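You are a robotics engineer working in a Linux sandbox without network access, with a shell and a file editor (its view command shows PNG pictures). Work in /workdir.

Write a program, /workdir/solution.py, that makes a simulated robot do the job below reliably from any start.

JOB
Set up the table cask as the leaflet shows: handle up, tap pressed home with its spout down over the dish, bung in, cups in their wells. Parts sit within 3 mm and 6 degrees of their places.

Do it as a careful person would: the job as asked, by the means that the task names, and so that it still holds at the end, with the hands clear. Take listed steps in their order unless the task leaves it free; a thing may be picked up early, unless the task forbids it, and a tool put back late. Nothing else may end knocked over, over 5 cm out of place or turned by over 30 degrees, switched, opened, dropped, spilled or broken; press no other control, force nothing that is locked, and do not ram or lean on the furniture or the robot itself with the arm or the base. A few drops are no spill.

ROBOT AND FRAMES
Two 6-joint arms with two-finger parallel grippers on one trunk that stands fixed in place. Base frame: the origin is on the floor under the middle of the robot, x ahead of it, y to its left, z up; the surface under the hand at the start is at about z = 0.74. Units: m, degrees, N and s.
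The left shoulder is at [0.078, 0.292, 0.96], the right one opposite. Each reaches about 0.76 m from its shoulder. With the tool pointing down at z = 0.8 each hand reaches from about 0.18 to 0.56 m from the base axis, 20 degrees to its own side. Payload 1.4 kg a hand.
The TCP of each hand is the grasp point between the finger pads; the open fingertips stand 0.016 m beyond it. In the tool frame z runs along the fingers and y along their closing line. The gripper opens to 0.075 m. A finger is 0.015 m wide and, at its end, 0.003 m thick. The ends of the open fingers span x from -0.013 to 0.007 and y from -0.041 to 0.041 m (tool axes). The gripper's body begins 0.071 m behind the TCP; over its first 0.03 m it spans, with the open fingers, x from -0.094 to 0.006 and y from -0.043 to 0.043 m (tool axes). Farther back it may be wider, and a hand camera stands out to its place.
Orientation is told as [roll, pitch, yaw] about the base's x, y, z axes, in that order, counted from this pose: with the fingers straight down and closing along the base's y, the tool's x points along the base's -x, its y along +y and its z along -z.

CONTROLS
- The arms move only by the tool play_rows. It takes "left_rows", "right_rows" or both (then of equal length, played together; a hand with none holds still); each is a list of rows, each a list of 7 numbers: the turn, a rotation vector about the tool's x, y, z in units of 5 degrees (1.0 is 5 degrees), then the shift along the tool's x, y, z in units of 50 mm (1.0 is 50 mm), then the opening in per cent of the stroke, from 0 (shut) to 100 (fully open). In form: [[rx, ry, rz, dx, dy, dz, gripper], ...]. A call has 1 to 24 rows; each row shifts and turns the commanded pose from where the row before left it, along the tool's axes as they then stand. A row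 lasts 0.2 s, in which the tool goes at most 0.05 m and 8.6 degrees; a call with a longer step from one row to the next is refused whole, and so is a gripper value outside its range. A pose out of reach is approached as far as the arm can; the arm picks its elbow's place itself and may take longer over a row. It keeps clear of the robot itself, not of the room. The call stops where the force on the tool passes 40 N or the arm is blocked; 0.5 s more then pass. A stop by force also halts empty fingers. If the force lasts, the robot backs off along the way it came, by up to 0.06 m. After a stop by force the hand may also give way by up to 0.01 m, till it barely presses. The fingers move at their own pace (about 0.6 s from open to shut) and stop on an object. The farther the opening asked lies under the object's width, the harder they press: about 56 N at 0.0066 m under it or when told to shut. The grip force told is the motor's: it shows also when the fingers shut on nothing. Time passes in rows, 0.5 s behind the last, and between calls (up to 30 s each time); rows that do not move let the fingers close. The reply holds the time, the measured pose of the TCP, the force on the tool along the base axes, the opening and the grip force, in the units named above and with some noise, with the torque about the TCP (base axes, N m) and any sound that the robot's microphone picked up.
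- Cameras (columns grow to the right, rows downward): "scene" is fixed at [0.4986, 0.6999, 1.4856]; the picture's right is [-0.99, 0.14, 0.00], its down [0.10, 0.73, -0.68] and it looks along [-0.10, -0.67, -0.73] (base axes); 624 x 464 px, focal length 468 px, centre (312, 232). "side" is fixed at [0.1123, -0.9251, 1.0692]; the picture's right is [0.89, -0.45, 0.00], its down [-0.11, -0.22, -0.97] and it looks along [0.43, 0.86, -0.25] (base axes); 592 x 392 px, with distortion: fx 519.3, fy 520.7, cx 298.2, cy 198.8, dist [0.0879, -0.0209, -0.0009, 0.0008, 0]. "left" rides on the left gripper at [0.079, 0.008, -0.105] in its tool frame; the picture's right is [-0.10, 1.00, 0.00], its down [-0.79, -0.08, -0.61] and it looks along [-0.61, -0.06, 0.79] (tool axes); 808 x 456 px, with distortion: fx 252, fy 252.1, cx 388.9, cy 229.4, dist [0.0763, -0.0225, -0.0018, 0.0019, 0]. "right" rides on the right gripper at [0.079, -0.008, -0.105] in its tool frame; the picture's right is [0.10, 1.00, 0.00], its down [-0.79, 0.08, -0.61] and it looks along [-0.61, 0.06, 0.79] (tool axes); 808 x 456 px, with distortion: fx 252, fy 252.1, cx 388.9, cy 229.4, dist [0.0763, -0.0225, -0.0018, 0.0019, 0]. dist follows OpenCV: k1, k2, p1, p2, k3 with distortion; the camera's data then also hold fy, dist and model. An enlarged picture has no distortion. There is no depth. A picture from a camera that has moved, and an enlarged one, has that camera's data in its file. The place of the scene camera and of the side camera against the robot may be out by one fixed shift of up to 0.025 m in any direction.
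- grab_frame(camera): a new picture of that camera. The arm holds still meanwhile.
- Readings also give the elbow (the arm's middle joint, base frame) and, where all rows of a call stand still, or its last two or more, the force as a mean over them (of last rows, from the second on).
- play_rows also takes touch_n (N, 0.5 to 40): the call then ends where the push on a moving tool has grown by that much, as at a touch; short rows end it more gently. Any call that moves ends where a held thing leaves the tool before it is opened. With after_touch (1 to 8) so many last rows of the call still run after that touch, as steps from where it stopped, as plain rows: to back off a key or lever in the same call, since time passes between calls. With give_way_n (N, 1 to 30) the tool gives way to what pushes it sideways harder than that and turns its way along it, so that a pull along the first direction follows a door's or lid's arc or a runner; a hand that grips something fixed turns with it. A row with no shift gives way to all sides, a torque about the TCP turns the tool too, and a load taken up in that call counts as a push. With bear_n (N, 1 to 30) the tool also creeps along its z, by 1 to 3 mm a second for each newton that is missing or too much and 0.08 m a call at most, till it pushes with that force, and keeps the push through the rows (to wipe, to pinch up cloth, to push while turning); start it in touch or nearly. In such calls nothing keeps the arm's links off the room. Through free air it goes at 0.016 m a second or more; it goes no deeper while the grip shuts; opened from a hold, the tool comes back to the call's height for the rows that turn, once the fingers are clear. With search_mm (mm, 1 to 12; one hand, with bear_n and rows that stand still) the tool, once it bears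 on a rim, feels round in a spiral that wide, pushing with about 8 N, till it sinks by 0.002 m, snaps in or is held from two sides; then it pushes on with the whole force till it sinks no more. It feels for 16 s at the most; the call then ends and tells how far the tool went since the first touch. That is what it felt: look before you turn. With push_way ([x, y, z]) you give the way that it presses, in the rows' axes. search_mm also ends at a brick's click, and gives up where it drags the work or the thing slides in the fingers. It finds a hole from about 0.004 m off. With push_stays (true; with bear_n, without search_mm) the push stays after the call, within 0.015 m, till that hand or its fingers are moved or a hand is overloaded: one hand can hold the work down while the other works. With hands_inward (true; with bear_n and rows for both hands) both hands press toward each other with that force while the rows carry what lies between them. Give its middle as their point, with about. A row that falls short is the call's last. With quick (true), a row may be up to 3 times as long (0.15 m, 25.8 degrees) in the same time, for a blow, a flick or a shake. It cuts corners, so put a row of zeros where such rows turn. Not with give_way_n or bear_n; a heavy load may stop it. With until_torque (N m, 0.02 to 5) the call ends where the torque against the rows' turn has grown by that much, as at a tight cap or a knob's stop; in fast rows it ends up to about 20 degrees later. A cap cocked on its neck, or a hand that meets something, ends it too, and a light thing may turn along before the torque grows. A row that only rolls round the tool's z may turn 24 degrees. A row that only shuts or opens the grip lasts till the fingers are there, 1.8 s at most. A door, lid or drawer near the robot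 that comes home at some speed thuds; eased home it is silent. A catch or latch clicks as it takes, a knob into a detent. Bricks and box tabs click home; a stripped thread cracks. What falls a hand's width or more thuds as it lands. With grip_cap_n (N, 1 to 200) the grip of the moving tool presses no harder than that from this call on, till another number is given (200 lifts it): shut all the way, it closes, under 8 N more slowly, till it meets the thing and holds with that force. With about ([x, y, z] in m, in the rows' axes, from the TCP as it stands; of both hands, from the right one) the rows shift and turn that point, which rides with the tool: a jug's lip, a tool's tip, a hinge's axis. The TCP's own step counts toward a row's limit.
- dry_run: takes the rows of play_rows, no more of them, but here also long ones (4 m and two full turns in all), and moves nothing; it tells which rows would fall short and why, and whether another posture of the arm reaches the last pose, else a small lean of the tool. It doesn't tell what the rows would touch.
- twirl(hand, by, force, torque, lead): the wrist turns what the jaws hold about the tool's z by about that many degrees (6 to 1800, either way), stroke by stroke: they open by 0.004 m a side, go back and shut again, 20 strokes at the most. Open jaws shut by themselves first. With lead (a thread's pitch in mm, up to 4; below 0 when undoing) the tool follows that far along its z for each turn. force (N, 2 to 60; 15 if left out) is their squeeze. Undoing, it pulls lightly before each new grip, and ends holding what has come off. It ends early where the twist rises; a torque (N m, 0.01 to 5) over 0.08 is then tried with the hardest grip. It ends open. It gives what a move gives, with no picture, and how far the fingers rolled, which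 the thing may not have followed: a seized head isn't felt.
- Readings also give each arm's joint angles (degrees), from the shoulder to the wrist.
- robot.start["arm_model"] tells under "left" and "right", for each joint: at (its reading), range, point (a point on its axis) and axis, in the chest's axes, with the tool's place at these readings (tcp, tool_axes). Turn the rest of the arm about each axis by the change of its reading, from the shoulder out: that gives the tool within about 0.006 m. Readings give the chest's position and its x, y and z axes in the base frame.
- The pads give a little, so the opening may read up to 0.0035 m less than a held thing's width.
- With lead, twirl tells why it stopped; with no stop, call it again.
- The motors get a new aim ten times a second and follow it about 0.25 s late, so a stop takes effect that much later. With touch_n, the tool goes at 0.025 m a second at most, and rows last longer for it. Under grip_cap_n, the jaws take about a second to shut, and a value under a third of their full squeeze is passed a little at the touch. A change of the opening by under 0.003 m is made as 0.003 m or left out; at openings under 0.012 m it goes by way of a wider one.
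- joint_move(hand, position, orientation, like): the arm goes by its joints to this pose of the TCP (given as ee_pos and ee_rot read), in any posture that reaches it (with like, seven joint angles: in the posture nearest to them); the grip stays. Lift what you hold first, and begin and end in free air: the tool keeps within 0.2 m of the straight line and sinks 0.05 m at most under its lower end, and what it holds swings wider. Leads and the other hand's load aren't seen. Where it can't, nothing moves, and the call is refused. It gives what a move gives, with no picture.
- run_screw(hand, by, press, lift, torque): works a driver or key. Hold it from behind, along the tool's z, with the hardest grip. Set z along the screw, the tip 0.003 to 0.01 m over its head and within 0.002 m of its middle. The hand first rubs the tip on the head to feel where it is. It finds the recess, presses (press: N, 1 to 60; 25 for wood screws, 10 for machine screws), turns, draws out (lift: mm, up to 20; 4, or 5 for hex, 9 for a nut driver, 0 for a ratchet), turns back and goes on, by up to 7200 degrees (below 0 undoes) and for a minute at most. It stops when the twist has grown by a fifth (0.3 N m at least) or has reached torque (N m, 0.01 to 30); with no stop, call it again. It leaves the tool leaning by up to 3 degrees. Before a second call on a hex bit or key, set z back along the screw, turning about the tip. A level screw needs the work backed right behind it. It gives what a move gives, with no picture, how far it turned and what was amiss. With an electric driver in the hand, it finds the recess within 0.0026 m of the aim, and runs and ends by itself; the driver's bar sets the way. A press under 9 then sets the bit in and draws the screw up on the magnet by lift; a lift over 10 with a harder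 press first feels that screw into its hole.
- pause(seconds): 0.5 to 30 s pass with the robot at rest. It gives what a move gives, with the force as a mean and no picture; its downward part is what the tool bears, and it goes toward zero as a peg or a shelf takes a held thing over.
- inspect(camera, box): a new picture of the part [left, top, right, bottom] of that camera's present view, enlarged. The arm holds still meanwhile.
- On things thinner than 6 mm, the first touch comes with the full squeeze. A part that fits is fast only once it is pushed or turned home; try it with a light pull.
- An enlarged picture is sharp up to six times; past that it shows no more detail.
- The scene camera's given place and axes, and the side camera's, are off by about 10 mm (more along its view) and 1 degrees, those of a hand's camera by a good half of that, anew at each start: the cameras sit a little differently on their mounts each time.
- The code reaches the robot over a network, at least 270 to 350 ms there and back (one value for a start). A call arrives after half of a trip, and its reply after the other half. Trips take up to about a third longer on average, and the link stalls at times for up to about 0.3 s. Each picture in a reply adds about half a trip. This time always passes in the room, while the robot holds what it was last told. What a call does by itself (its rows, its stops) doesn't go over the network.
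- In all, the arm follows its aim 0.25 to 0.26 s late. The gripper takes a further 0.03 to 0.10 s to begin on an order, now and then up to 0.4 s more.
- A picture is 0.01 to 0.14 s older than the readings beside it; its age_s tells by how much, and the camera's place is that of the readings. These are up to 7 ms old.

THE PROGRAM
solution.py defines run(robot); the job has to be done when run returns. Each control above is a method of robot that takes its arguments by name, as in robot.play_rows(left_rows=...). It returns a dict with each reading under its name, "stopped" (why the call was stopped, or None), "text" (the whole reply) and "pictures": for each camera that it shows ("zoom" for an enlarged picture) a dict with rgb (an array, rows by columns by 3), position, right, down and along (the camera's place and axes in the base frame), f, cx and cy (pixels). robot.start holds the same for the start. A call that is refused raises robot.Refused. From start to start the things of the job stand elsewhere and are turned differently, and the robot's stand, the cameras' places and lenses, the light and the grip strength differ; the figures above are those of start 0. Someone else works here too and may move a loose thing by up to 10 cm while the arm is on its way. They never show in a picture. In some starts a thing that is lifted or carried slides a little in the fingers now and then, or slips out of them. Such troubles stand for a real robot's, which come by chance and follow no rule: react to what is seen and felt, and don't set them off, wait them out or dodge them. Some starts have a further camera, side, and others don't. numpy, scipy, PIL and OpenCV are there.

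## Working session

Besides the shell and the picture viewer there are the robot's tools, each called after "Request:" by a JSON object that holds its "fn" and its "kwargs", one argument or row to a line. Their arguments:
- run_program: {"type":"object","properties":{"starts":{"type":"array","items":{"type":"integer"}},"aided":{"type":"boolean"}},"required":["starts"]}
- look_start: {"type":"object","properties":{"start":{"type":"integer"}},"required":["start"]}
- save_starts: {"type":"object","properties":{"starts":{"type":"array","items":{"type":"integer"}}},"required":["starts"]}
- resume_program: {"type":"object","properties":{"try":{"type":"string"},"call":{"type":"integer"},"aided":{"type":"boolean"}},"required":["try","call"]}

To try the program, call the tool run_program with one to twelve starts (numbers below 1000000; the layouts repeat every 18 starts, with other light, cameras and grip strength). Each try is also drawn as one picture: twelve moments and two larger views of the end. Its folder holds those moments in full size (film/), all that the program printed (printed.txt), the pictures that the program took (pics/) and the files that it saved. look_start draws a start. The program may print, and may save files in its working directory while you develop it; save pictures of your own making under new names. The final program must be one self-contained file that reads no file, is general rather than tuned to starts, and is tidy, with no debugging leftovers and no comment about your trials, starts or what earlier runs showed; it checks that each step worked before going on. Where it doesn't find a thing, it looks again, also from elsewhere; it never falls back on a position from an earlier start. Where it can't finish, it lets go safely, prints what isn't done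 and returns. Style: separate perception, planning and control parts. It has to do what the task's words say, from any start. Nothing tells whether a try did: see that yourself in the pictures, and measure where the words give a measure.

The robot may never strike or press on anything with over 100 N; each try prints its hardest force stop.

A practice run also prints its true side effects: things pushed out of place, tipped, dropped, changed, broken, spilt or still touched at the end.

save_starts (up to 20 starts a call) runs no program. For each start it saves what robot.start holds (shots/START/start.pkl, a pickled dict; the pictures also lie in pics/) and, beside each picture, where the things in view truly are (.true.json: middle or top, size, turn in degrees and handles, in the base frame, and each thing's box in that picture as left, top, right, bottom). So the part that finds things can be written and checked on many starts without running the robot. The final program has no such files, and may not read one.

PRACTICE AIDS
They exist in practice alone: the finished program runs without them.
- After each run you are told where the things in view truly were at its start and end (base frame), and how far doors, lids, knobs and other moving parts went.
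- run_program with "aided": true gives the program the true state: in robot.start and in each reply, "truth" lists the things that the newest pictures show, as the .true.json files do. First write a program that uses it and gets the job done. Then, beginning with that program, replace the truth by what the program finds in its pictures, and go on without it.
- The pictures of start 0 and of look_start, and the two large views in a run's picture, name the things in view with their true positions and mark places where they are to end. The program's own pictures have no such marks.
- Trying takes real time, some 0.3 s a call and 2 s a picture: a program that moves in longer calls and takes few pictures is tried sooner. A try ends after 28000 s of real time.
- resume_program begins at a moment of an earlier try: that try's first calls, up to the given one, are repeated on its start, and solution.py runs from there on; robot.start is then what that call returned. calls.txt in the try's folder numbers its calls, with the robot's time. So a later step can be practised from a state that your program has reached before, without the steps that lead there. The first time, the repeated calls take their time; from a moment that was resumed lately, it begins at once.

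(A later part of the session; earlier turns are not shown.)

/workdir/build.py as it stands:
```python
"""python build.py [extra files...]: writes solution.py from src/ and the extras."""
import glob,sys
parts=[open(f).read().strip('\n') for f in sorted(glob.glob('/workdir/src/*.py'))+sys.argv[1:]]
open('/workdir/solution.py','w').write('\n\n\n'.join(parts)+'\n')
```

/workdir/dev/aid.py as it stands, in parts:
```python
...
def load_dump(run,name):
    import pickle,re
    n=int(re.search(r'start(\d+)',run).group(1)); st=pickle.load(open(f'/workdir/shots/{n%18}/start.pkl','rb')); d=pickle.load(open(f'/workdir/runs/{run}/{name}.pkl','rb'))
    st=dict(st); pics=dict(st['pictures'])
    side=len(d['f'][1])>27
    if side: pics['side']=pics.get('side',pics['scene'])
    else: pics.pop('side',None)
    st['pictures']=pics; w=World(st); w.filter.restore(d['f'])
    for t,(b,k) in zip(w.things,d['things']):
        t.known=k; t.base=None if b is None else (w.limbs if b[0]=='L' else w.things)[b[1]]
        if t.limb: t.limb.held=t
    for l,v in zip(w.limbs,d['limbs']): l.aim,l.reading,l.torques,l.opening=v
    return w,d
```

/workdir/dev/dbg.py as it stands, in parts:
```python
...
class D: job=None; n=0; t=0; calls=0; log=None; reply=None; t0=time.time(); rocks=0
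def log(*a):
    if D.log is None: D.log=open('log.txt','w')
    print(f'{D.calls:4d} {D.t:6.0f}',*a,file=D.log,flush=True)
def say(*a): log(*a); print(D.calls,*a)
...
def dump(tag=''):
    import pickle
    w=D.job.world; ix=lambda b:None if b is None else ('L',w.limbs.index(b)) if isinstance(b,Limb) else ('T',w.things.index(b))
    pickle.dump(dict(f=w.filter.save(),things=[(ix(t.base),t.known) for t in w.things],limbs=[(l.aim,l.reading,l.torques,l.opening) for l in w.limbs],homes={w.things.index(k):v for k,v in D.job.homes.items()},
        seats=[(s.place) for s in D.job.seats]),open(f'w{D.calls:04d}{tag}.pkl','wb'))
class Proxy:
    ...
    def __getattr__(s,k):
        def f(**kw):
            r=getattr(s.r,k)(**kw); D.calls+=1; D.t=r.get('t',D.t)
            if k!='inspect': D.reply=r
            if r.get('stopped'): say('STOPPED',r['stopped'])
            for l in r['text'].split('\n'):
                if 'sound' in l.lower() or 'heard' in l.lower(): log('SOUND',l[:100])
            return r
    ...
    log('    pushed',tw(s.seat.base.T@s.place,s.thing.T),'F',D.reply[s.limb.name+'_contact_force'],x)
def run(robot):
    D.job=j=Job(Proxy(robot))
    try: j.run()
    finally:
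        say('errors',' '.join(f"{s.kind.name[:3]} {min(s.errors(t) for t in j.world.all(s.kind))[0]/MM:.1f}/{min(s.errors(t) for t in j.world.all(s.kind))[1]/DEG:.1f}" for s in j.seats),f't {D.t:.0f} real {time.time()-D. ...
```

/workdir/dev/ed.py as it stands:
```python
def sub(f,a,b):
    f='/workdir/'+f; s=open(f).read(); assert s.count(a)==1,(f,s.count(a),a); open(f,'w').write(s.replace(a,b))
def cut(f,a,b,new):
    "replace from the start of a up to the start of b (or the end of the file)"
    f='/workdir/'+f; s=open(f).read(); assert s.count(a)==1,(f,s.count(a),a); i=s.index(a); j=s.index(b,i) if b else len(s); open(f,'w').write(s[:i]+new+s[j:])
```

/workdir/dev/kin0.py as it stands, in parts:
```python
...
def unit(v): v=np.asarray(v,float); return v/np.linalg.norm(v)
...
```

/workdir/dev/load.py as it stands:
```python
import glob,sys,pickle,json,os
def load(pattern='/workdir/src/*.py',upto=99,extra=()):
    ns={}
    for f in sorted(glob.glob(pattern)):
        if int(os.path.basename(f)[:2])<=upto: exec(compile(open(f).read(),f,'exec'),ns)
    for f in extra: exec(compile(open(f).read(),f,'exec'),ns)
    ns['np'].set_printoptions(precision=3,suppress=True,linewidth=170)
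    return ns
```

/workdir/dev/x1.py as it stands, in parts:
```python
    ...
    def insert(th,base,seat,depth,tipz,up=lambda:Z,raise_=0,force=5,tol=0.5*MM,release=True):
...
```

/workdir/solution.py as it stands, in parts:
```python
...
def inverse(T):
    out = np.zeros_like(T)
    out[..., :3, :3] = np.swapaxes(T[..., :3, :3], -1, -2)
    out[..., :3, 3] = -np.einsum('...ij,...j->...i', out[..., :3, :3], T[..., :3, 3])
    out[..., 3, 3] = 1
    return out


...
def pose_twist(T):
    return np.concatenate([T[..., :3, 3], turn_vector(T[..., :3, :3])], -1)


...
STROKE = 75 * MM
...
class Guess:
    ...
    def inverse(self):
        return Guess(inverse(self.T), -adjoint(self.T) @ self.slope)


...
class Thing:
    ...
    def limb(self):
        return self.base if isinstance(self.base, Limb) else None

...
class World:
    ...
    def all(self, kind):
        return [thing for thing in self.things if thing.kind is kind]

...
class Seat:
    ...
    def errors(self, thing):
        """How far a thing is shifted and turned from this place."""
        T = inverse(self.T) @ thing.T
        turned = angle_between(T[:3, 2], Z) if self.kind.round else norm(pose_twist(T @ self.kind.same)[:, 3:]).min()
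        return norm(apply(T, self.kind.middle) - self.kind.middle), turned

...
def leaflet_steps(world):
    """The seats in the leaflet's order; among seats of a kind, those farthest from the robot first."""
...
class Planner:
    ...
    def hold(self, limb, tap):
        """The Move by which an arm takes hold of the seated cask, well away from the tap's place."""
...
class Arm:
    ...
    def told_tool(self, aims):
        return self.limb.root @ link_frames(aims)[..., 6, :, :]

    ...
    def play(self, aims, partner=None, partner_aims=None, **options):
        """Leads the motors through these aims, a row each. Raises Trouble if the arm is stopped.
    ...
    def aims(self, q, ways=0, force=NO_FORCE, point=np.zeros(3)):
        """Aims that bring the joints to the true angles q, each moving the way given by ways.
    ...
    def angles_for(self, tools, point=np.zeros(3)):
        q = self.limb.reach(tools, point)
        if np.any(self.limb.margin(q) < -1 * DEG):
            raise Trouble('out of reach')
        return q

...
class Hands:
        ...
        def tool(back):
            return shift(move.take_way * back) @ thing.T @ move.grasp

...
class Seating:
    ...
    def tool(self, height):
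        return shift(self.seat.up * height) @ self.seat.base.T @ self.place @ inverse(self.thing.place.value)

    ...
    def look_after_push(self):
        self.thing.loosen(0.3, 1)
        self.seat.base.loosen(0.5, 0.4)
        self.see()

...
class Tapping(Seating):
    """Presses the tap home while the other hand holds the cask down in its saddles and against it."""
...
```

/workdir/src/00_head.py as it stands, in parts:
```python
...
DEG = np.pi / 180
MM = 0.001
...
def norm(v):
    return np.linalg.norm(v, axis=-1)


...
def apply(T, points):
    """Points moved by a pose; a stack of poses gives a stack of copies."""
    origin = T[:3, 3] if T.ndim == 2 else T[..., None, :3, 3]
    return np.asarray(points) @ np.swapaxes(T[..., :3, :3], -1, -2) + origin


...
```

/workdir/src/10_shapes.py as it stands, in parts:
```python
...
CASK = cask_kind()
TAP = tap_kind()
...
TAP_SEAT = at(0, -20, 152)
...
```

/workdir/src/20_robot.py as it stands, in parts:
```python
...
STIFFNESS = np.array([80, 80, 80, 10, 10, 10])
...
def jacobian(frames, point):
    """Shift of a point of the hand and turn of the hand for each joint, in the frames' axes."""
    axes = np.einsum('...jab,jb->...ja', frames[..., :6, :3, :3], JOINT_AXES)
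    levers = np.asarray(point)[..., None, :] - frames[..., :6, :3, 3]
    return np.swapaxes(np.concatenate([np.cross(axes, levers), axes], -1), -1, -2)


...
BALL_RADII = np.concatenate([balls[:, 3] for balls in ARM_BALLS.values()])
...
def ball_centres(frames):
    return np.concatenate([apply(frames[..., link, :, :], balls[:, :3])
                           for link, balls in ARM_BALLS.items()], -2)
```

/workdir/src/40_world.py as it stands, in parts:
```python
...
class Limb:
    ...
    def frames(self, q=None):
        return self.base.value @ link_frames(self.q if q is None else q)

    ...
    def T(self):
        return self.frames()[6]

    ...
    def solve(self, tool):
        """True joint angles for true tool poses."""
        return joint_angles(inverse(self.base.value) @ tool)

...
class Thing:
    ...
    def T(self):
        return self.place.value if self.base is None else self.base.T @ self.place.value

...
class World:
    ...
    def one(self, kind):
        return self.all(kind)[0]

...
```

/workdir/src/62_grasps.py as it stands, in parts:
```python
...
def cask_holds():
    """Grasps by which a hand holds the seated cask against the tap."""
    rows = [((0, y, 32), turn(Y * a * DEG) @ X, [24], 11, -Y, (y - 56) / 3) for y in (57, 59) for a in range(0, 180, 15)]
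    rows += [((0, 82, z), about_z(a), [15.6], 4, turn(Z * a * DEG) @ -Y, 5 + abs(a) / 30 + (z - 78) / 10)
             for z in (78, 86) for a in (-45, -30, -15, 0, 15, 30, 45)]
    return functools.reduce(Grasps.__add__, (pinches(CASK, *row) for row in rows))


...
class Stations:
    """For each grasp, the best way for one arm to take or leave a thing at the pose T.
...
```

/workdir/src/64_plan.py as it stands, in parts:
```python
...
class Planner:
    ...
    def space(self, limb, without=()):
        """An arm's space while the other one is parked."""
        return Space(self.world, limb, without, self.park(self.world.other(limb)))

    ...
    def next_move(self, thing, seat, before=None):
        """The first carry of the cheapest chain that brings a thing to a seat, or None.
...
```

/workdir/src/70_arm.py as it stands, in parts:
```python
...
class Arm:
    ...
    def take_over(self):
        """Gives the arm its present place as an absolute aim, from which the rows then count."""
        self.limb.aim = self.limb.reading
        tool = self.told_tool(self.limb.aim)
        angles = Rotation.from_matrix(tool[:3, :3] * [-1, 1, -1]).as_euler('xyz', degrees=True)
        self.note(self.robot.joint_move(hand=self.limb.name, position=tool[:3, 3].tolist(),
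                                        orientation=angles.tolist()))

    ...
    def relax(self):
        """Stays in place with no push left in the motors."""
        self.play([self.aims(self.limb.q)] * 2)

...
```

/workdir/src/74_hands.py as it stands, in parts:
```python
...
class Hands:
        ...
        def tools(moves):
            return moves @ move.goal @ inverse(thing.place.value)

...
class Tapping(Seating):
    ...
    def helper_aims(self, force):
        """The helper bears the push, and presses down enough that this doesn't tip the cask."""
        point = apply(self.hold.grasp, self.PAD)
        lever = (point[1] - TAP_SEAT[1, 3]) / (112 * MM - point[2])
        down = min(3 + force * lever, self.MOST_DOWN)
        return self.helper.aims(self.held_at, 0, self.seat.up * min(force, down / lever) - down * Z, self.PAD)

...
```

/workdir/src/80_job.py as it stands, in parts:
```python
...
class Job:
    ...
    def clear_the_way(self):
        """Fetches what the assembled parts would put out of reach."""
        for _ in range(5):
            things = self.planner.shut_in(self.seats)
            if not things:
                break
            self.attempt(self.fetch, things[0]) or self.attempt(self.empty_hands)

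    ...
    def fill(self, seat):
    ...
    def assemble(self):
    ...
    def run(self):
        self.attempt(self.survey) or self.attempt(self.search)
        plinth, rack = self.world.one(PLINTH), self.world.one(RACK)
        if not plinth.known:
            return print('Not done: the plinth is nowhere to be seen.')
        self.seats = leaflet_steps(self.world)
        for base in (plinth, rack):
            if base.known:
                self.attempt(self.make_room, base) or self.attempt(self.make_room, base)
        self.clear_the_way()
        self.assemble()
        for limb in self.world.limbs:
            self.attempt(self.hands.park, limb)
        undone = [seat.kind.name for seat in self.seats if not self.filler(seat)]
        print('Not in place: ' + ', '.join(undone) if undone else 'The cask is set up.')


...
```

```bash
cd /workdir; cat > dev/lag2.py <<'EOF'
import sys,time; sys.path.insert(0,'/workdir/dev')
from load import *
globals().update(load(extra=['/workdir/dev/aid.py']))
for run,name in (('020_start0','w0331'),('020_start1','w0277'),('020_start3','w0441'),('020_start5',sorted(os.path.basename(f)[:-4] for f in glob.glob('/workdir/runs/020_start5/w04*.pkl'))[0])):
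    w,d=load_dump(run,name); P=Planner(w); tap=w.one(TAP); cask=w.one(CASK); PAD=np.array([0,0,9])*MM; up=cask.T[:3,2]
    print(run,cask.middle)
    for l in w.limbs:
        g=cask_holds(); S=Stations(P.space(l,[cask,tap]),CASK,cask.T,g,lift=0); k=np.flatnonzero(np.isfinite(S.costs))
        q=l.solve(S.tools[k]); fr=l.frames(q); pt=apply(g.tools[k],PAD); lever=(pt[:,1]-TAP_SEAT[1,3])/(112*MM-pt[:,2])
        F=up-lever[:,None]*Z; p=apply(fr[:,6],PAD); J=jacobian(fr,p); lag=np.einsum('nij,ni->nj',J[:,:3],F)/STIFFNESS; t=np.einsum('nij,nj->ni',J,lag)
        tot=norm(t[:,3:])/DEG; mx=abs(lag).max(1)/DEG
        balls=ball_centres(fr); room=(norm(balls-apply(cask.T@TAP_SEAT,[0,0.03,0.12]))-BALL_RADII).min(1)
        for i in list(np.argsort(tot)[:3])+list(np.argsort(mx)[:2]): print('  ',l.name,len(k),f'tot {tot[i]:.2f} max {mx[i]:.2f} mm {norm(t[i,:3])/MM:.1f} cost {S.costs[k[i]]:.1f}+{g.costs[k[i]]:.1f} room {room[i]:.2f}',(q[i]/DEG).round(),S.tools[k[i],:3,2].round(2),(lag[i]/DEG).round(2))
EOF
OMP_NUM_THREADS=1 python dev/lag2.py
```

```text
020_start0 [ 0.538 -0.034  0.883]Traceback (most recent call last):
  File "/workdir/dev/lag2.py", line 10, in <module>
    F=up-lever[:,None]*Z; p=apply(fr[:,6],PAD); J=jacobian(fr,p); lag=np.einsum('nij,ni->nj',J[:,:3],F)/STIFFNESS; t=np.einsum('nij,nj->ni',J,lag)
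                                                  ~~~~~~~~^^^^^^
  File "/workdir/src/20_robot.py", line 50, in jacobian
    return np.swapaxes(np.concatenate([np.cross(axes, levers), axes], -1), -1, -2)
                       ~~~~~~~~~~~~~~^^^^^^^^^^^^^^^^^^^^^^^^^^^^^^^^^^^^
ValueError: all the input arrays must have same number of dimensions, but the array at index 0 has 4 dimension(s) and the array at index 1 has 3 dimension(s)
```

```bash
cd /workdir; sed -i 's/p=apply(fr\[:,6\],PAD); /p=fr[:,6,:3,:3]@PAD+fr[:,6,:3,3]; /; s/pt=apply(g.tools\[k\],PAD);/pt=g.tools[k,:3,:3]@PAD+g.tools[k,:3,3];/' dev/lag2.py; OMP_NUM_THREADS=1 python dev/lag2.py; grep -n -A6 "^def apply" src/00_head.py
```

```text
020_start0 [ 0.538 -0.034  0.883]
   left 108 tot 2.57 max 1.61 mm 13.5 cost 4.6+0.6 room 0.10 [-39.  56.  42.  45. -26. -31.] [ 0.71  0.01 -0.71] [-0.25  0.43  0.36  1.61  0.73 -0.  ]
   left 108 tot 2.60 max 1.62 mm 14.0 cost 2.7+0.8 room 0.08 [-41.  47.  63.  24. -32. -28.] [ 0.81  0.01 -0.59] [-0.25  0.43  0.39  1.62  0.68 -0.  ]
   left 108 tot 2.60 max 1.62 mm 13.6 cost 4.6+1.3 room 0.10 [-39.  56.  41.  46. -26. -31.] [ 0.71  0.01 -0.71] [-0.25  0.44  0.37  1.62  0.74 -0.  ]
   left 108 tot 2.57 max 1.61 mm 13.5 cost 4.6+0.6 room 0.10 [-39.  56.  42.  45. -26. -31.] [ 0.71  0.01 -0.71] [-0.25  0.43  0.36  1.61  0.73 -0.  ]
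   left 108 tot 2.60 max 1.62 mm 14.0 cost 2.7+0.8 room 0.08 [-41.  47.  63.  24. -32. -28.] [ 0.81  0.01 -0.59] [-0.25  0.43  0.39  1.62  0.68 -0.  ]
   right 121 tot 2.59 max 1.71 mm 13.1 cost 4.9+0.5 room 0.12 [30. 56. 40. 53. 16. 25.] [ 0.59  0.01 -0.81] [ 0.19  0.42  0.37  1.71 -0.57 -0.  ]
   right 121 tot 2.62 max 1.65 mm 13.1 cost 4.3+1.3 room 0.10 [34. 52. 50. 46. 31. 39.] [ 0.69 -0.17 -0.71] [ 0.19  0.43  0.38  1.65 -0.67 -0.07]
   right 121 tot 2.62 max 1.72 mm 13.2 cost 5.0+1.2 room 0.12 [30. 56. 40. 53. 16. 25.] [ 0.59  0.01 -0.81] [ 0.19  0.43  0.37  1.72 -0.57 -0.  ]
   right 121 tot 2.62 max 1.65 mm 13.1 cost 4.3+1.3 room 0.10 [34. 52. 50. 46. 31. 39.] [ 0.69 -0.17 -0.71] [ 0.19  0.43  0.38  1.65 -0.67 -0.07]
   right 121 tot 2.59 max 1.71 mm 13.1 cost 4.9+0.5 room 0.12 [30. 56. 40. 53. 16. 25.] [ 0.59  0.01 -0.81] [ 0.19  0.42  0.37  1.71 -0.57 -0.  ]
020_start1 [0.535 0.064 0.882]
   left 131 tot 2.43 max 1.64 mm 11.7 cost 9.5+0.4 room 0.15 [-25.  62.  25.  68.  -5. -11.] [ 0.43 -0.1  -0.89] [-0.18  0.41  0.33  1.64  0.49 -0.06]
   left 131 tot 2.45 max 1.65 mm 11.7 cost 10.4+1.1 room 0.15 [-25.  63.  23.  69.  -5. -11.] [ 0.43 -0.1  -0.89] [-0.18  0.42  0.33  1.65  0.49 -0.06]
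   left 131 tot 2.45 max 1.65 mm 11.8 cost 8.7+0.4 room 0.16 [-24.  61.  28.  66.   2.   3.] [ 0.39 -0.22 -0.89] [-0.18  0.41  0.33  1.65  0.44 -0.12]
   left 131 tot 2.49 max 1.59 mm 12.0 cost 6.1+0.5 room 0.12 [-29.  55.  41.  59. -24. -41.] [ 0.56  0.17 -0.81] [-0.18  0.41  0.35  1.59  0.66  0.07]
   left 131 tot 2.52 max 1.60 mm 12.1 cost 6.0+1.2 room 0.13 [-29.  55.  40.  60. -24. -41.] [ 0.56  0.17 -0.81] [-0.19  0.41  0.35  1.6   0.66  0.07]
   right 100 tot 2.61 max 1.63 mm 14.2 cost 3.3+0.8 room 0.08 [42. 53. 54. 28. 31. 27.] [ 0.8   0.03 -0.59] [ 0.25  0.44  0.39  1.63 -0.66  0.  ]
   right 100 tot 2.64 max 1.65 mm 14.4 cost 3.3+1.4 room 0.08 [42. 53. 54. 29. 31. 27.] [ 0.8   0.03 -0.59] [ 0.25  0.45  0.39  1.65 -0.67  0.  ]
   right 100 tot 2.70 max 1.75 mm 14.8 cost 5.1+1.3 room 0.10 [38. 56. 43. 39. 14. 16.] [ 0.67  0.21 -0.71] [ 0.25  0.46  0.39  1.75 -0.63  0.07]
   right 100 tot 2.61 max 1.63 mm 14.2 cost 3.3+0.8 room 0.08 [42. 53. 54. 28. 31. 27.] [ 0.8   0.03 -0.59] [ 0.25  0.44  0.39  1.63 -0.66  0.  ]
   right 100 tot 2.64 max 1.65 mm 14.4 cost 3.3+1.4 room 0.08 [42. 53. 54. 29. 31. 27.] [ 0.8   0.03 -0.59] [ 0.25  0.45  0.39  1.65 -0.67  0.  ]
020_start3 [ 0.569 -0.067  0.882]
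   left 77 tot 3.36 max 1.84 mm 20.9 cost 4.1+7.5 room 0.06 [-49.  68.  46.  -6. -65.  29.] [ 0.95  0.29 -0.12] [-0.33  1.12  0.7   1.84  0.55 -0.46]
   left 77 tot 3.52 max 2.08 mm 21.9 cost 6.1+7.7 room 0.05 [-49.  64.  63. -35. -60.  43.] [ 0.98  0.18 -0.01] [-0.33  1.11  0.72  2.08 -0.1  -0.46]
   left 77 tot 3.77 max 2.08 mm 22.4 cost 3.4+7.0 room 0.05 [-49.  63.  53.  -7. -62.  13.] [ 0.96  0.26 -0.14] [-0.33  1.11  0.73  2.08  0.68 -0.32]
   left 77 tot 3.36 max 1.84 mm 20.9 cost 4.1+7.5 room 0.06 [-49.  68.  46.  -6. -65.  29.] [ 0.95  0.29 -0.12] [-0.33  1.12  0.7   1.84  0.55 -0.46]
   left 77 tot 3.52 max 2.08 mm 21.9 cost 6.1+7.7 room 0.05 [-49.  64.  63. -35. -60.  43.] [ 0.98  0.18 -0.01] [-0.33  1.11  0.72  2.08 -0.1  -0.46]
   right 110 tot 2.80 max 1.89 mm 14.5 cost 6.2+1.3 room 0.10 [28. 59. 38. 44. 22. 24.] [ 0.7  -0.06 -0.71] [ 0.1   0.46  0.39  1.89 -0.34 -0.06]
   right 110 tot 2.85 max 1.95 mm 15.4 cost 3.5+0.6 room 0.10 [26. 53. 50. 34. 10. 11.] [ 0.69  0.13 -0.71] [ 0.1   0.45  0.42  1.95 -0.27  0.  ]
   right 110 tot 2.88 max 1.97 mm 15.6 cost 3.4+1.3 room 0.10 [26. 53. 50. 35. 10. 11.] [ 0.69  0.13 -0.71] [ 0.1   0.46  0.42  1.97 -0.27  0.  ]
   right 110 tot 2.80 max 1.89 mm 14.5 cost 6.2+1.3 room 0.10 [28. 59. 38. 44. 22. 24.] [ 0.7  -0.06 -0.71] [ 0.1   0.46  0.39  1.89 -0.34 -0.06]
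   right 110 tot 2.85 max 1.95 mm 15.4 cost 3.5+0.6 room 0.10 [26. 53. 50. 34. 10. 11.] [ 0.69  0.13 -0.71] [ 0.1   0.45  0.42  1.95 -0.27  0.  ]
020_start5 [ 0.554 -0.155  0.882]
   left 70 tot 3.85 max 2.25 mm 24.2 cost 3.9+7.5 room 0.06 [-57.  69.  45. -10. -57.  33.] [ 0.99  0.02 -0.12] [-0.31  1.17  0.76  2.25  0.35 -0.46]
   left 70 tot 4.06 max 2.46 mm 25.6 cost 5.9+7.7 room 0.05 [-56.  65.  61. -34. -51.  43.] [ 1.   -0.09 -0.01] [-0.31  1.16  0.78  2.46 -0.09 -0.45]
   left 70 tot 4.25 max 2.49 mm 25.9 cost 3.3+7.0 room 0.05 [-56.  64.  52. -10. -54.  17.] [ 0.99 -0.01 -0.14] [-0.31  1.16  0.78  2.49  0.47 -0.32]
   left 70 tot 3.85 max 2.25 mm 24.2 cost 3.9+7.5 room 0.06 [-57.  69.  45. -10. -57.  33.] [ 0.99  0.02 -0.12] [-0.31  1.17  0.76  2.25  0.35 -0.46]
   left 70 tot 4.06 max 2.46 mm 25.6 cost 5.9+7.7 room 0.05 [-56.  65.  61. -34. -51.  43.] [ 1.   -0.09 -0.01] [-0.31  1.16  0.78  2.46 -0.09 -0.45]
   right 129 tot 2.48 max 1.71 mm 11.7 cost 10.8+0.4 room 0.15 [15. 65. 19. 70.  2.  5.] [ 0.44  0.08 -0.89] [ 0.14  0.41  0.32  1.71 -0.36  0.07]
   right 129 tot 2.58 max 1.71 mm 12.5 cost 4.7+0.5 room 0.12 [19. 52. 46. 54. 22. 34.] [ 0.55 -0.2  -0.81] [ 0.14  0.41  0.37  1.71 -0.51 -0.06]
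   right 129 tot 2.61 max 1.72 mm 12.7 cost 4.6+1.2 room 0.13 [19. 52. 45. 55. 22. 34.] [ 0.55 -0.2  -0.81] [ 0.14  0.42  0.38  1.72 -0.51 -0.06]
   right 129 tot 2.58 max 1.71 mm 12.5 cost 4.7+0.5 room 0.12 [19. 52. 46. 54. 22. 34.] [ 0.55 -0.2  -0.81] [ 0.14  0.41  0.37  1.71 -0.51 -0.06]
   right 129 tot 2.48 max 1.71 mm 11.7 cost 10.8+0.4 room 0.15 [15. 65. 19. 70.  2.  5.] [ 0.44  0.08 -0.89] [ 0.14  0.41  0.32  1.71 -0.36  0.07]
68:def apply(T, points):
69-    """Points moved by a pose; a stack of poses gives a stack of copies."""
70-    origin = T[:3, 3] if T.ndim == 2 else T[..., None, :3, 3]
71-    return np.asarray(points) @ np.swapaxes(T[..., :3, :3], -1, -2) + origin
72-
73-
74-def twist_pose(twist):
```

```bash
cd /workdir; cat > /tmp/e.py <<'EOF'
import sys; sys.path.insert(0,'/workdir/dev')
from ed import *
sub('dev/dbg.py',"        seats=[(s.place) for s in D.job.seats]),","        start=D.start,arms=[(a.droop,a.friction,a.grip,a.gripped,a.exit) for a in D.job.hands.arms.values()],calls=D.calls),")
cut('dev/dbg.py',"def run(robot):","",'''def slim(st):
    st={k:v for k,v in st.items() if k!='text'}; st['pictures']={k:{**p,'rgb':p['rgb'].shape} for k,p in st['pictures'].items()}; return st
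def fat(st):
    st=dict(st); st['pictures']={k:{**p,'rgb':np.zeros(p['rgb'],np.uint8)} for k,p in st['pictures'].items()}; return st
def restore(j,d):
    w=j.world; w.filter.restore(d['f'])
    for t,(b,k) in zip(w.things,d['things']):
        t.known=k; t.base=None if b is None else (w.limbs if b[0]=='L' else w.things)[b[1]]
        if t.limb: t.limb.held=t
    for l,v in zip(w.limbs,d['limbs']): l.aim,l.reading,l.torques,l.opening=v
    for a in j.hands.arms.values(): a.grip=0 if a.limb.held else 100*a.limb.opening/STROKE; a.gripped=a.limb.opening
    for a,v in zip(j.hands.arms.values(),d.get('arms',[])): a.droop,a.friction,a.grip,a.gripped,a.exit=v
    j.homes={w.things[k]:v for k,v in d['homes'].items()}; j.seats=leaflet_steps(w); D.calls=d['calls']
STATE=None
def experiment(j): j.finish()
def run(robot):
    p=Proxy(robot)
    if STATE:
        import pickle,base64,zlib
        d=pickle.loads(zlib.decompress(base64.b64decode(STATE))); D.start=d['start']; p.start=fat(D.start); D.job=j=Job(p); restore(j,d)
    else: D.start=slim(robot.start); D.job=j=Job(p)
    try: experiment(j) if STATE else j.run()
    finally:
        say('errors',' '.join(f"{s.kind.name[:3]} {min(s.errors(t) for t in j.world.all(s.kind))[0]/MM:.1f}/{min(s.errors(t) for t in j.world.all(s.kind))[1]/DEG:.1f}" for s in j.seats),f't {D.t:.0f} real {time.time()-D.t0:.0f}')
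''')
sub('src/80_job.py',"""        self.clear_the_way()
        self.assemble()
""","""        self.finish()

    def finish(self):
        self.clear_the_way()
        self.assemble()
""")
sub('dev/dbg.py',"""if r.get('stopped'): say('STOPPED',r['stopped'])""","""if r.get('stopped'): say('STOPPED',r['stopped'].replace('stopped in row','row').split(';')[0][:90])""")
open('/workdir/dev/resume.py','w').write('''"""python dev/resume.py RUN DUMP [extra.py]: builds solution.py to go on from that dump."""
import sys,pickle,re,base64,zlib,subprocess
run,name=sys.argv[1:3]; d=pickle.load(open(f'/workdir/runs/{run}/{name}.pkl','rb'))
if 'start' not in d:
    st=pickle.load(open(f"/workdir/shots/{run.split('start')[1]}/start.pkl",'rb')); st={k:v for k,v in st.items() if k!='text'}
    st['pictures']={k:{**p,'rgb':p['rgb'].shape} for k,p in st['pictures'].items()}; d['start']=st; d['calls']=int(name[1:5])
open('/tmp/state.py','w').write('STATE=%r\\n'%base64.b64encode(zlib.compress(pickle.dumps(d))).decode())
subprocess.run(['python','/workdir/build.py','/workdir/dev/dbg.py','/tmp/state.py']+sys.argv[3:]); print('resume',run,'call',d['calls'])
''')
sub('dev/aid.py',"""    st=dict(st); pics=dict(st['pictures'])
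""","""    if 'start' in d: st={**d['start'],'pictures':{k:{**p,'rgb':np.zeros(p['rgb'],np.uint8)} for k,p in d['start']['pictures'].items()}}
    st=dict(st); pics=dict(st['pictures'])
""")
EOF
python /tmp/e.py
cat > dev/x4.py <<'EOF'
class Done(BaseException): pass
def ramp_call(self,fh,fp,down=None,hold=8,**opt):
    arm,seat,hp=self.arm,self.seat,self.helper
    point=apply(self.hold.grasp,self.PAD); lever=(point[1]-TAP_SEAT[1,3])/(112*MM-point[2])
    q=arm.angles_for(self.tool(max(self.height-1*MM,0)),self.tip)
    down=fh*lever if down is None else down
    sh=np.r_[np.linspace(0,1,9)[1:],np.ones(hold),np.linspace(1,0,9)[1:]][:,None]
    a=arm.aims(q,0,-sh*fp*seat.up,self.tip); h=hp.aims(self.held_at,0,sh*(seat.up*fh-down*Z)-3*Z,self.PAD)
    t=pose_twist(inverse(hp.told_tool(hp.limb.reading))@hp.told_tool(h[9]))
    say('ramp',fh,fp,down,opt,'lag',((h[9]-hp.limb.reading)/DEG).round(1),f'{norm(t[:3])/MM:.0f}mm {norm(t[3:])/DEG:.0f}deg')
    try: arm.play(a,hp,h,**opt)
    except Trouble: pass
    except self.arm.robot.Refused as e: say('refused',e)
    self.look_after_push()
def push_home(self):
    dump('p')
    for fh,fp in ((4,4),(8,8),(12,12),(14,14),(14,17),(14,20),(14,24),(14,28)):
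        ramp_call(self,fh,fp)
        if self.arm.snapped: break
    for fh in (15,16,18): ramp_call(self,fh,fh)
    raise Done
Tapping.push_home=push_home
def experiment(j):
    try: j.fill(j.seats[4])
    except Done: pass
EOF
python dev/resume.py 020_start0 w0331 dev/x4.py
```

```text
resume 020_start0 call 331
```

Request:
{"fn": "resume_program", "kwargs": {
  "try": "020_start0",
  "call": 331,
  "aided": true
}}

```text
start 0: the program ran to its end; ended at 1081 s after 131 calls; force stops 0; side effects: cask barrel is still touched; cask tap is still touched; picture: runs/021_start0/film.png
truly, at the start (base frame, m): cask plinth middle [0.5, -0.04, 0.752], turned -90.0 degrees; cask saddle middle [0.578, 0.169, 0.789], turned -83.0 degrees; cask saddle middle [0.637, 0.176, 0.789], turned -83.0 degrees; table cask middle [0.612, -0.276, 0.816], turned -94.0 degrees; wooden bung middle [0.541, 0.124, 0.754], turned -147.0 degrees; drip dish middle [0.556, 0.39, 0.751], turned -104.0 degrees; tasting cup middle [0.327, 0.01, 0.763], turned -10.0 degrees; tasting cup middle [0.373, -0.283, 0.763], turned -23.0 degrees; tasting cup middle [0.472, -0.268, 0.763], turned 157.0 degrees; tasting cup middle [0.532, -0.481, 0.763], turned 13.0 degrees; brass tap middle [0.333, 0.154, 0.749], turned 134.0 degrees; tap block middle [0.474, 0.193, 0.75], turned -105.0 degrees; saddle rack middle [0.608, 0.173, 0.748], turned -83.0 degrees
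truly, at the end (base frame, m): cask plinth middle [0.5, -0.04, 0.752], turned -90.0 degrees; cask saddle middle [0.58, -0.041, 0.797], turned -90.0 degrees; cask saddle middle [0.494, -0.039, 0.796], turned -90.0 degrees; table cask middle [0.531, -0.04, 0.883], turned -92.0 degrees; wooden bung middle [0.541, 0.124, 0.754], turned -147.0 degrees; drip dish middle [0.427, -0.039, 0.764], turned -159.0 degrees; tasting cup middle [0.327, 0.01, 0.763], turned -10.0 degrees; tasting cup middle [0.373, -0.283, 0.763], turned -23.0 degrees; tasting cup middle [0.472, -0.268, 0.763], turned 157.0 degrees; tasting cup middle [0.532, -0.481, 0.763], turned 13.0 degrees; brass tap middle [0.44, -0.036, 0.842], turned -93.0 degrees; tap block middle [0.474, 0.193, 0.75], turned -105.0 degrees; saddle rack middle [0.602, 0.169, 0.748], turned -71.0 degrees; leaflet middle [0.814, -0.177, 0.873], turned -90.0 degrees
truly, parts that move: sixth red game bead slides from 0 (shut) to 228 (open) mm: 0 at the start, 0 to 0 on the way, 0 at the end
418 ramp 4 4 3.98798515190939 {} lag [ 0.8  2.5  3.1  8.6 -2.6  0.2] 73mm 15deg
422 ramp 8 8 7.97597030381878 {} lag [ 1.7  4.4  4.5 15.6 -4.5  0.6] 120mm 25deg
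426 ramp 12 12 11.96395545572817 {} lag [ 2.4  6.1  6.3 22.3 -6.3  1. ] 163mm 35deg
430 ramp 14 14 13.957948031682864 {} lag [ 2.8  7.1  6.9 26.  -7.4  1.2] 184mm 41deg
434 ramp 14 17 13.957948031682864 {} lag [ 2.9  7.4  6.2 26.6 -7.4  1.5] 184mm 41deg
438 ramp 14 20 13.957948031682864 {} lag [ 2.8  7.4  6.1 27.1 -7.5  1.6] 185mm 41deg
442 ramp 14 24 13.957948031682864 {} lag [ 2.9  7.3  6.5 26.9 -7.5  1.6] 186mm 41deg
446 ramp 14 28 13.957948031682864 {} lag [ 2.9  6.9  7.2 26.6 -7.6  1.8] 187mm 41deg
450 ramp 15 15 14.954944319660212 {} lag [ 3.2  6.9  8.4 28.3 -8.4  1.9] 200mm 44deg
454 ramp 16 16 15.95194060763756 {} lag [ 3.4  7.4  8.8 29.8 -8.9  2.1] 208mm 47deg
455 STOPPED row 13 (right hand): the arm was blocked
458 ramp 18 18 17.945933183592256 {} lag [ 3.7  8.5  9.3 33.1 -9.6  2.5] 225mm 52deg
459 STOPPED row 11 (right hand): the arm was blocked
462 errors sad 0.3/0.3 sad 1.4/1.9 dis 1.5/0.1 cas 2.5/2.6 tap 1.5/1.3 bun 244.6/179.2 cup 151.9/0.1 cup 228.8/0.2 cup 131.2/0.1 cup 142.4/0.2 t 1079 real 1157
```

```bash
cd /workdir; tail -32 runs/021_start0/log.txt | grep -v "mark 0" | cut -c1-180; tail -14 runs/021_start0/calls.txt; ls runs/021_start0 runs/021_start0/pics | tail -12
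```

```text
 354    815   plan ('left', '', np.float64(11.5), 18, array([ 0., -1., 40.]), array([-0. , -0.2, -1. ])) 1s
 373    861   picked 16.8 [-0.3 -0.1  0.3 -0.2 -0.6 -0.1]
 373    861   plan ('left', '', np.float64(9.3), 19, array([ 0., -1., 40.]), array([-0. , -0.1, -1. ])) 1s
 396    927     lag left [ 1.6  3.  -1.1 -5.5 -0.6  2. ] [-67.  37. 127. -53. -66. -24.]
 400    932     lag left [ 1.3  2.8 -1.1 -4.8  0.6  3. ] [-64.  38. 126. -54. -63. -23.]
 413    984     line_up J1 10 rocks 1.24 seen 1.35
 417    992     line_up J1 1 rocks 0.35 seen 0.38
 418    996 ramp 4 4 3.98798515190939 {} lag [ 0.8  2.5  3.1  8.6 -2.6  0.2] 73mm 15deg
 422   1002     pushed [0.1 0.5 5.9 0.7 0.9 0.1] F [-0.8, 0.4, 0.3]  cask [ 1.3 -1.1  1.6 -0.8 -1.2  0. ] sad [-1.6, 0.0] Fh [5.5, 1.6, 4.2]
 422   1002 ramp 8 8 7.97597030381878 {} lag [ 1.7  4.4  4.5 15.6 -4.5  0.6] 120mm 25deg
 426   1010     pushed [-0.2 -0.2  1.6  0.6  0.6  0.2] F [0.5, 0.5, -0.9]  cask [ 1.4 -1.2  3.5 -0.9 -1.2  0.1] sad [-3.6, 0.0] Fh [-1.7, -1.4, 2.3]
 426   1010 ramp 12 12 11.96395545572817 {} lag [ 2.4  6.1  6.3 22.3 -6.3  1. ] 163mm 35deg
 430   1019     pushed [-0.3  0.   1.4  0.5  0.6  0.4] F [0.3, 1.0, -1.1]  cask [ 1.4 -1.1  3.6 -0.8 -1.2  0.1] sad [-3.6, 0.0] Fh [-0.5, -0.5, 1.9]
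 430   1019 ramp 14 14 13.957948031682864 {} lag [ 2.8  7.1  6.9 26.  -7.4  1.2] 184mm 41deg
 434   1027     pushed [-0.   0.1  2.8  0.5  0.8  0.1] F [-0.6, 0.9, -1.1]  cask [ 1.4 -1.3  2.1 -0.9 -1.3  0.2] sad [-2.1, 0.0] Fh [6.1, 3.9, 6.7]
 434   1027 ramp 14 17 13.957948031682864 {} lag [ 2.9  7.4  6.2 26.6 -7.4  1.5] 184mm 41deg
 438   1035     pushed [-0.1  0.   1.5 -0.   0.6  0.5] F [0.9, -0.5, -2.1]  cask [ 1.7 -0.8  1.6 -0.6 -1.4  0.2] sad [-1.9, 0.0] Fh [1.0, 0.5, 2.2]
 438   1035 ramp 14 20 13.957948031682864 {} lag [ 2.8  7.4  6.1 27.1 -7.5  1.6] 185mm 41deg
 442   1043     pushed [ 0.3 -0.   1.5 -0.2  0.4  0.2] F [0.2, 1.4, 0.5]  cask [ 1.7 -0.6  1.1 -0.5 -1.5  0.1] sad [-1.7, 0.0] Fh [-4.2, -2.5, 1.5]
 442   1043 ramp 14 24 13.957948031682864 {} lag [ 2.9  7.3  6.5 26.9 -7.5  1.6] 186mm 41deg
 446   1051     pushed [ 0.4 -0.1  1.4 -0.3  0.5 -0. ] F [1.0, 0.1, -0.4]  cask [ 2.1 -0.6 -0.1 -0.4 -1.8  0.2] sad [0.2, 0.0] Fh [1.9, 1.5, 3.2]
 446   1051 ramp 14 28 13.957948031682864 {} lag [ 2.9  6.9  7.2 26.6 -7.6  1.8] 187mm 41deg
 450   1060     pushed [ 0.1  0.2  1.9 -0.2  1.  -0.4] F [1.9, -0.4, 0.3]  cask [ 2.3 -0.1 -3.1 -0.3 -2.4  0.2] sad [2.1, 0.0] Fh [4.1, 1.1, 4.1]
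 450   1060 ramp 15 15 14.954944319660212 {} lag [ 3.2  6.9  8.4 28.3 -8.4  1.9] 200mm 44deg
 454   1068     pushed [ 0.3  0.2  1.4 -0.   0.3 -0.7] F [-0.6, -1.0, -0.8]  cask [ 2.  -0.3 -1.7 -0.4 -2.3  0.3] sad [0.3, 0.0] Fh [2.5, 0.6, 3.8]
 454   1068 ramp 16 16 15.95194060763756 {} lag [ 3.4  7.4  8.8 29.8 -8.9  2.1] 208mm 47deg
 455   1074 STOPPED row 13 (right hand): the arm was blocked
 458   1074     pushed [-0.1  0.   1.4 -0.3  0.2 -0.9] F [-0.6, 0.3, -0.3]  cask [ 2.2 -0.1 -1.2 -0.2 -2.1  0.5] sad [0.2, 0.0] Fh [5.7, 3.0, 4.1]
 458   1074 ramp 18 18 17.945933183592256 {} lag [ 3.7  8.5  9.3 33.1 -9.6  2.5] 225mm 52deg
 459   1079 STOPPED row 11 (right hand): the arm was blocked
 462   1079     pushed [-0.3 -0.2  1.4 -0.9 -0.1 -0.9] F [-2.2, -1.8, -0.1]  cask [ 3.5  1.4 -2.7  0.9 -2.4  0.1] sad [1.9, 0.0] Fh [5.7, 2.7, 4.4]
 462   1079 errors sad 0.3/0.3 sad 1.4/1.9 dis 1.5/0.1 cas 2.5/2.6 tap 1.5/1.3 bun 244.6/179.2 cup 151.9/0.1 cup 228.8/0.2 cup 131.2/0.1 cup 142.4/0.2 t 1079 real 1157
449 1060.5 s inspect
450 1061.0 s inspect
451 1067.9 s play_rows
452 1068.2 s inspect
453 1068.7 s inspect
454 1069.2 s inspect
455 1074.0 s play_rows
456 1074.4 s inspect
457 1074.9 s inspect
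458 1075.4 s inspect
459 1079.4 s play_rows
460 1079.7 s inspect
461 1080.3 s inspect
462 1080.7 s inspect
510_zoom.json
510_zoom.png
511_zoom.json
511_zoom.png
512_zoom.json
512_zoom.png
514_zoom.json
514_zoom.png
515_zoom.json
515_zoom.png
516_zoom.json
516_zoom.png
```

```bash
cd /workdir
cat > dev/x4.py <<'EOF'
class Done(BaseException): pass
def ramp_call(self,fh,fp,down=None,hold=8,**opt):
    arm,seat,hp=self.arm,self.seat,self.helper
    point=apply(self.hold.grasp,self.PAD); lever=(point[1]-TAP_SEAT[1,3])/(112*MM-point[2])
    q=arm.angles_for(self.tool(max(self.height-1*MM,0)),self.tip)
    down=fh*lever if down is None else down
    sh=np.r_[np.linspace(0,1,9)[1:],np.ones(hold),np.linspace(1,0,9)[1:]][:,None]
    a=arm.aims(q,0,-sh*fp*seat.up,self.tip); h=hp.aims(self.held_at,0,sh*(seat.up*fh-down*Z)-3*Z,self.PAD)
    log('ramp',fh,fp,down,opt,'lag',((h[9]-hp.limb.reading)/DEG).round(1),((a[9]-arm.limb.reading)/DEG).round(1))
    try: arm.play(a,hp,h,**opt)
    except Trouble: pass
    except self.arm.robot.Refused as e: say('refused',e)
    self.look_after_push()
def short(): return ' | '.join(l for l in D.reply['text'].split('\n') if not any(k in l for k in ('_ee_','joint angles','elbow','chest','grip','torque')))[:420]
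def bear(self,fh,down):
    hp=self.helper; F=self.seat.up*fh-down*Z; h=hp.aims(self.held_at,0,F,self.PAD); way=hp.told_tool(hp.limb.aim)[:3,:3].T@unit(F)
    try: hp.play([h]*3,bear_n=float(min(norm(F),30)),push_way=way.tolist(),push_stays=True)
    except Trouble: pass
    log('bear',fh,down,((hp.limb.aim-hp.limb.reading)/DEG).round(1),((hp.limb.q-self.held_at)/DEG).round(1),short())
def push(self,fp):
    arm=self.arm; q=arm.angles_for(self.tool(max(self.height-1*MM,0)),self.tip)
    try: arm.play([arm.aims(q,0,-fp*self.seat.up,self.tip)]*4)
    except Trouble: pass
    log('push',fp,((arm.limb.aim-arm.limb.reading)/DEG).round(1),short()); self.look_after_push()
def experiment(j):
    h=j.hands; w=j.world; tap=w.one(TAP); seat=j.seats[4]; m=j.planner.next_move(tap,seat); self=Tapping(h,tap,seat,m); self.held_at=self.helper.limb.q; self.helper.play([self.helper_aims(0)]*2); self.arm.snapped=False
    ramp_call(self,4,4); ramp_call(self,8,8)
    for f in (4,8,12,15,18,21):
        bear(self,f,f); 
        if D.reply['stopped']: break
        push(self,f)
        if self.arm.snapped: return
    else:
        for f in (24,27,30,33,36):
            push(self,f)
            if self.arm.snapped or D.reply['stopped']: return
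    self.arm.relax(); self.helper.take_over(); self.helper.play([self.helper_aims(0)]*2); self.look_after_push()
    for fp in (28,32,36,40,45,50):
        ramp_call(self,14.5,fp)
        if self.arm.snapped: break
EOF
python dev/resume.py 021_start0 w0418p dev/x4.py
```

```text
resume 021_start0 call 418
```

Request:
{"fn": "resume_program", "kwargs": {
  "try": "021_start0",
  "call": 418,
  "aided": true
}}

```text
start 0: the program ran to its end; ended at 1087 s after 50 calls; force stops 0; side effects: cask barrel is still touched; cask tap is still touched; picture: runs/022_start0/film.png
truly, at the start (base frame, m): cask plinth middle [0.5, -0.04, 0.752], turned -90.0 degrees; cask saddle middle [0.578, 0.169, 0.789], turned -83.0 degrees; cask saddle middle [0.637, 0.176, 0.789], turned -83.0 degrees; table cask middle [0.612, -0.276, 0.816], turned -94.0 degrees; wooden bung middle [0.541, 0.124, 0.754], turned -147.0 degrees; drip dish middle [0.556, 0.39, 0.751], turned -104.0 degrees; tasting cup middle [0.327, 0.01, 0.763], turned -10.0 degrees; tasting cup middle [0.373, -0.283, 0.763], turned -23.0 degrees; tasting cup middle [0.472, -0.268, 0.763], turned 157.0 degrees; tasting cup middle [0.532, -0.481, 0.763], turned 13.0 degrees; brass tap middle [0.333, 0.154, 0.749], turned 134.0 degrees; tap block middle [0.474, 0.193, 0.75], turned -105.0 degrees; saddle rack middle [0.608, 0.173, 0.748], turned -83.0 degrees
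truly, at the end (base frame, m): cask plinth middle [0.5, -0.04, 0.752], turned -90.0 degrees; cask saddle middle [0.571, -0.04, 0.797], turned -90.0 degrees; cask saddle middle [0.477, -0.037, 0.8], turned -91.0 degrees; table cask middle [0.508, -0.035, 0.883], turned -96.0 degrees; wooden bung middle [0.541, 0.124, 0.754], turned -147.0 degrees; drip dish middle [0.427, -0.039, 0.764], turned -159.0 degrees; tasting cup middle [0.327, 0.01, 0.763], turned -10.0 degrees; tasting cup middle [0.373, -0.283, 0.763], turned -23.0 degrees; tasting cup middle [0.472, -0.268, 0.763], turned 157.0 degrees; tasting cup middle [0.532, -0.481, 0.763], turned 13.0 degrees; brass tap middle [0.358, -0.033, 0.839], turned -97.0 degrees; tap block middle [0.474, 0.193, 0.75], turned -105.0 degrees; saddle rack middle [0.602, 0.169, 0.748], turned -71.0 degrees; leaflet middle [0.814, -0.177, 0.873], turned -90.0 degrees
438 STOPPED row 4 (right hand): the arm was blocked
468 errors sad 0.3/0.3 sad 16.2/23.9 dis 1.5/0.1 cas 21.7/7.2 tap 58.9/3.4 bun 237.8/175.5 cup 151.9/0.1 cup 228.8/0.2 cup 131.2/0.1 cup 142.3/0.2 t 1085 real 480
```

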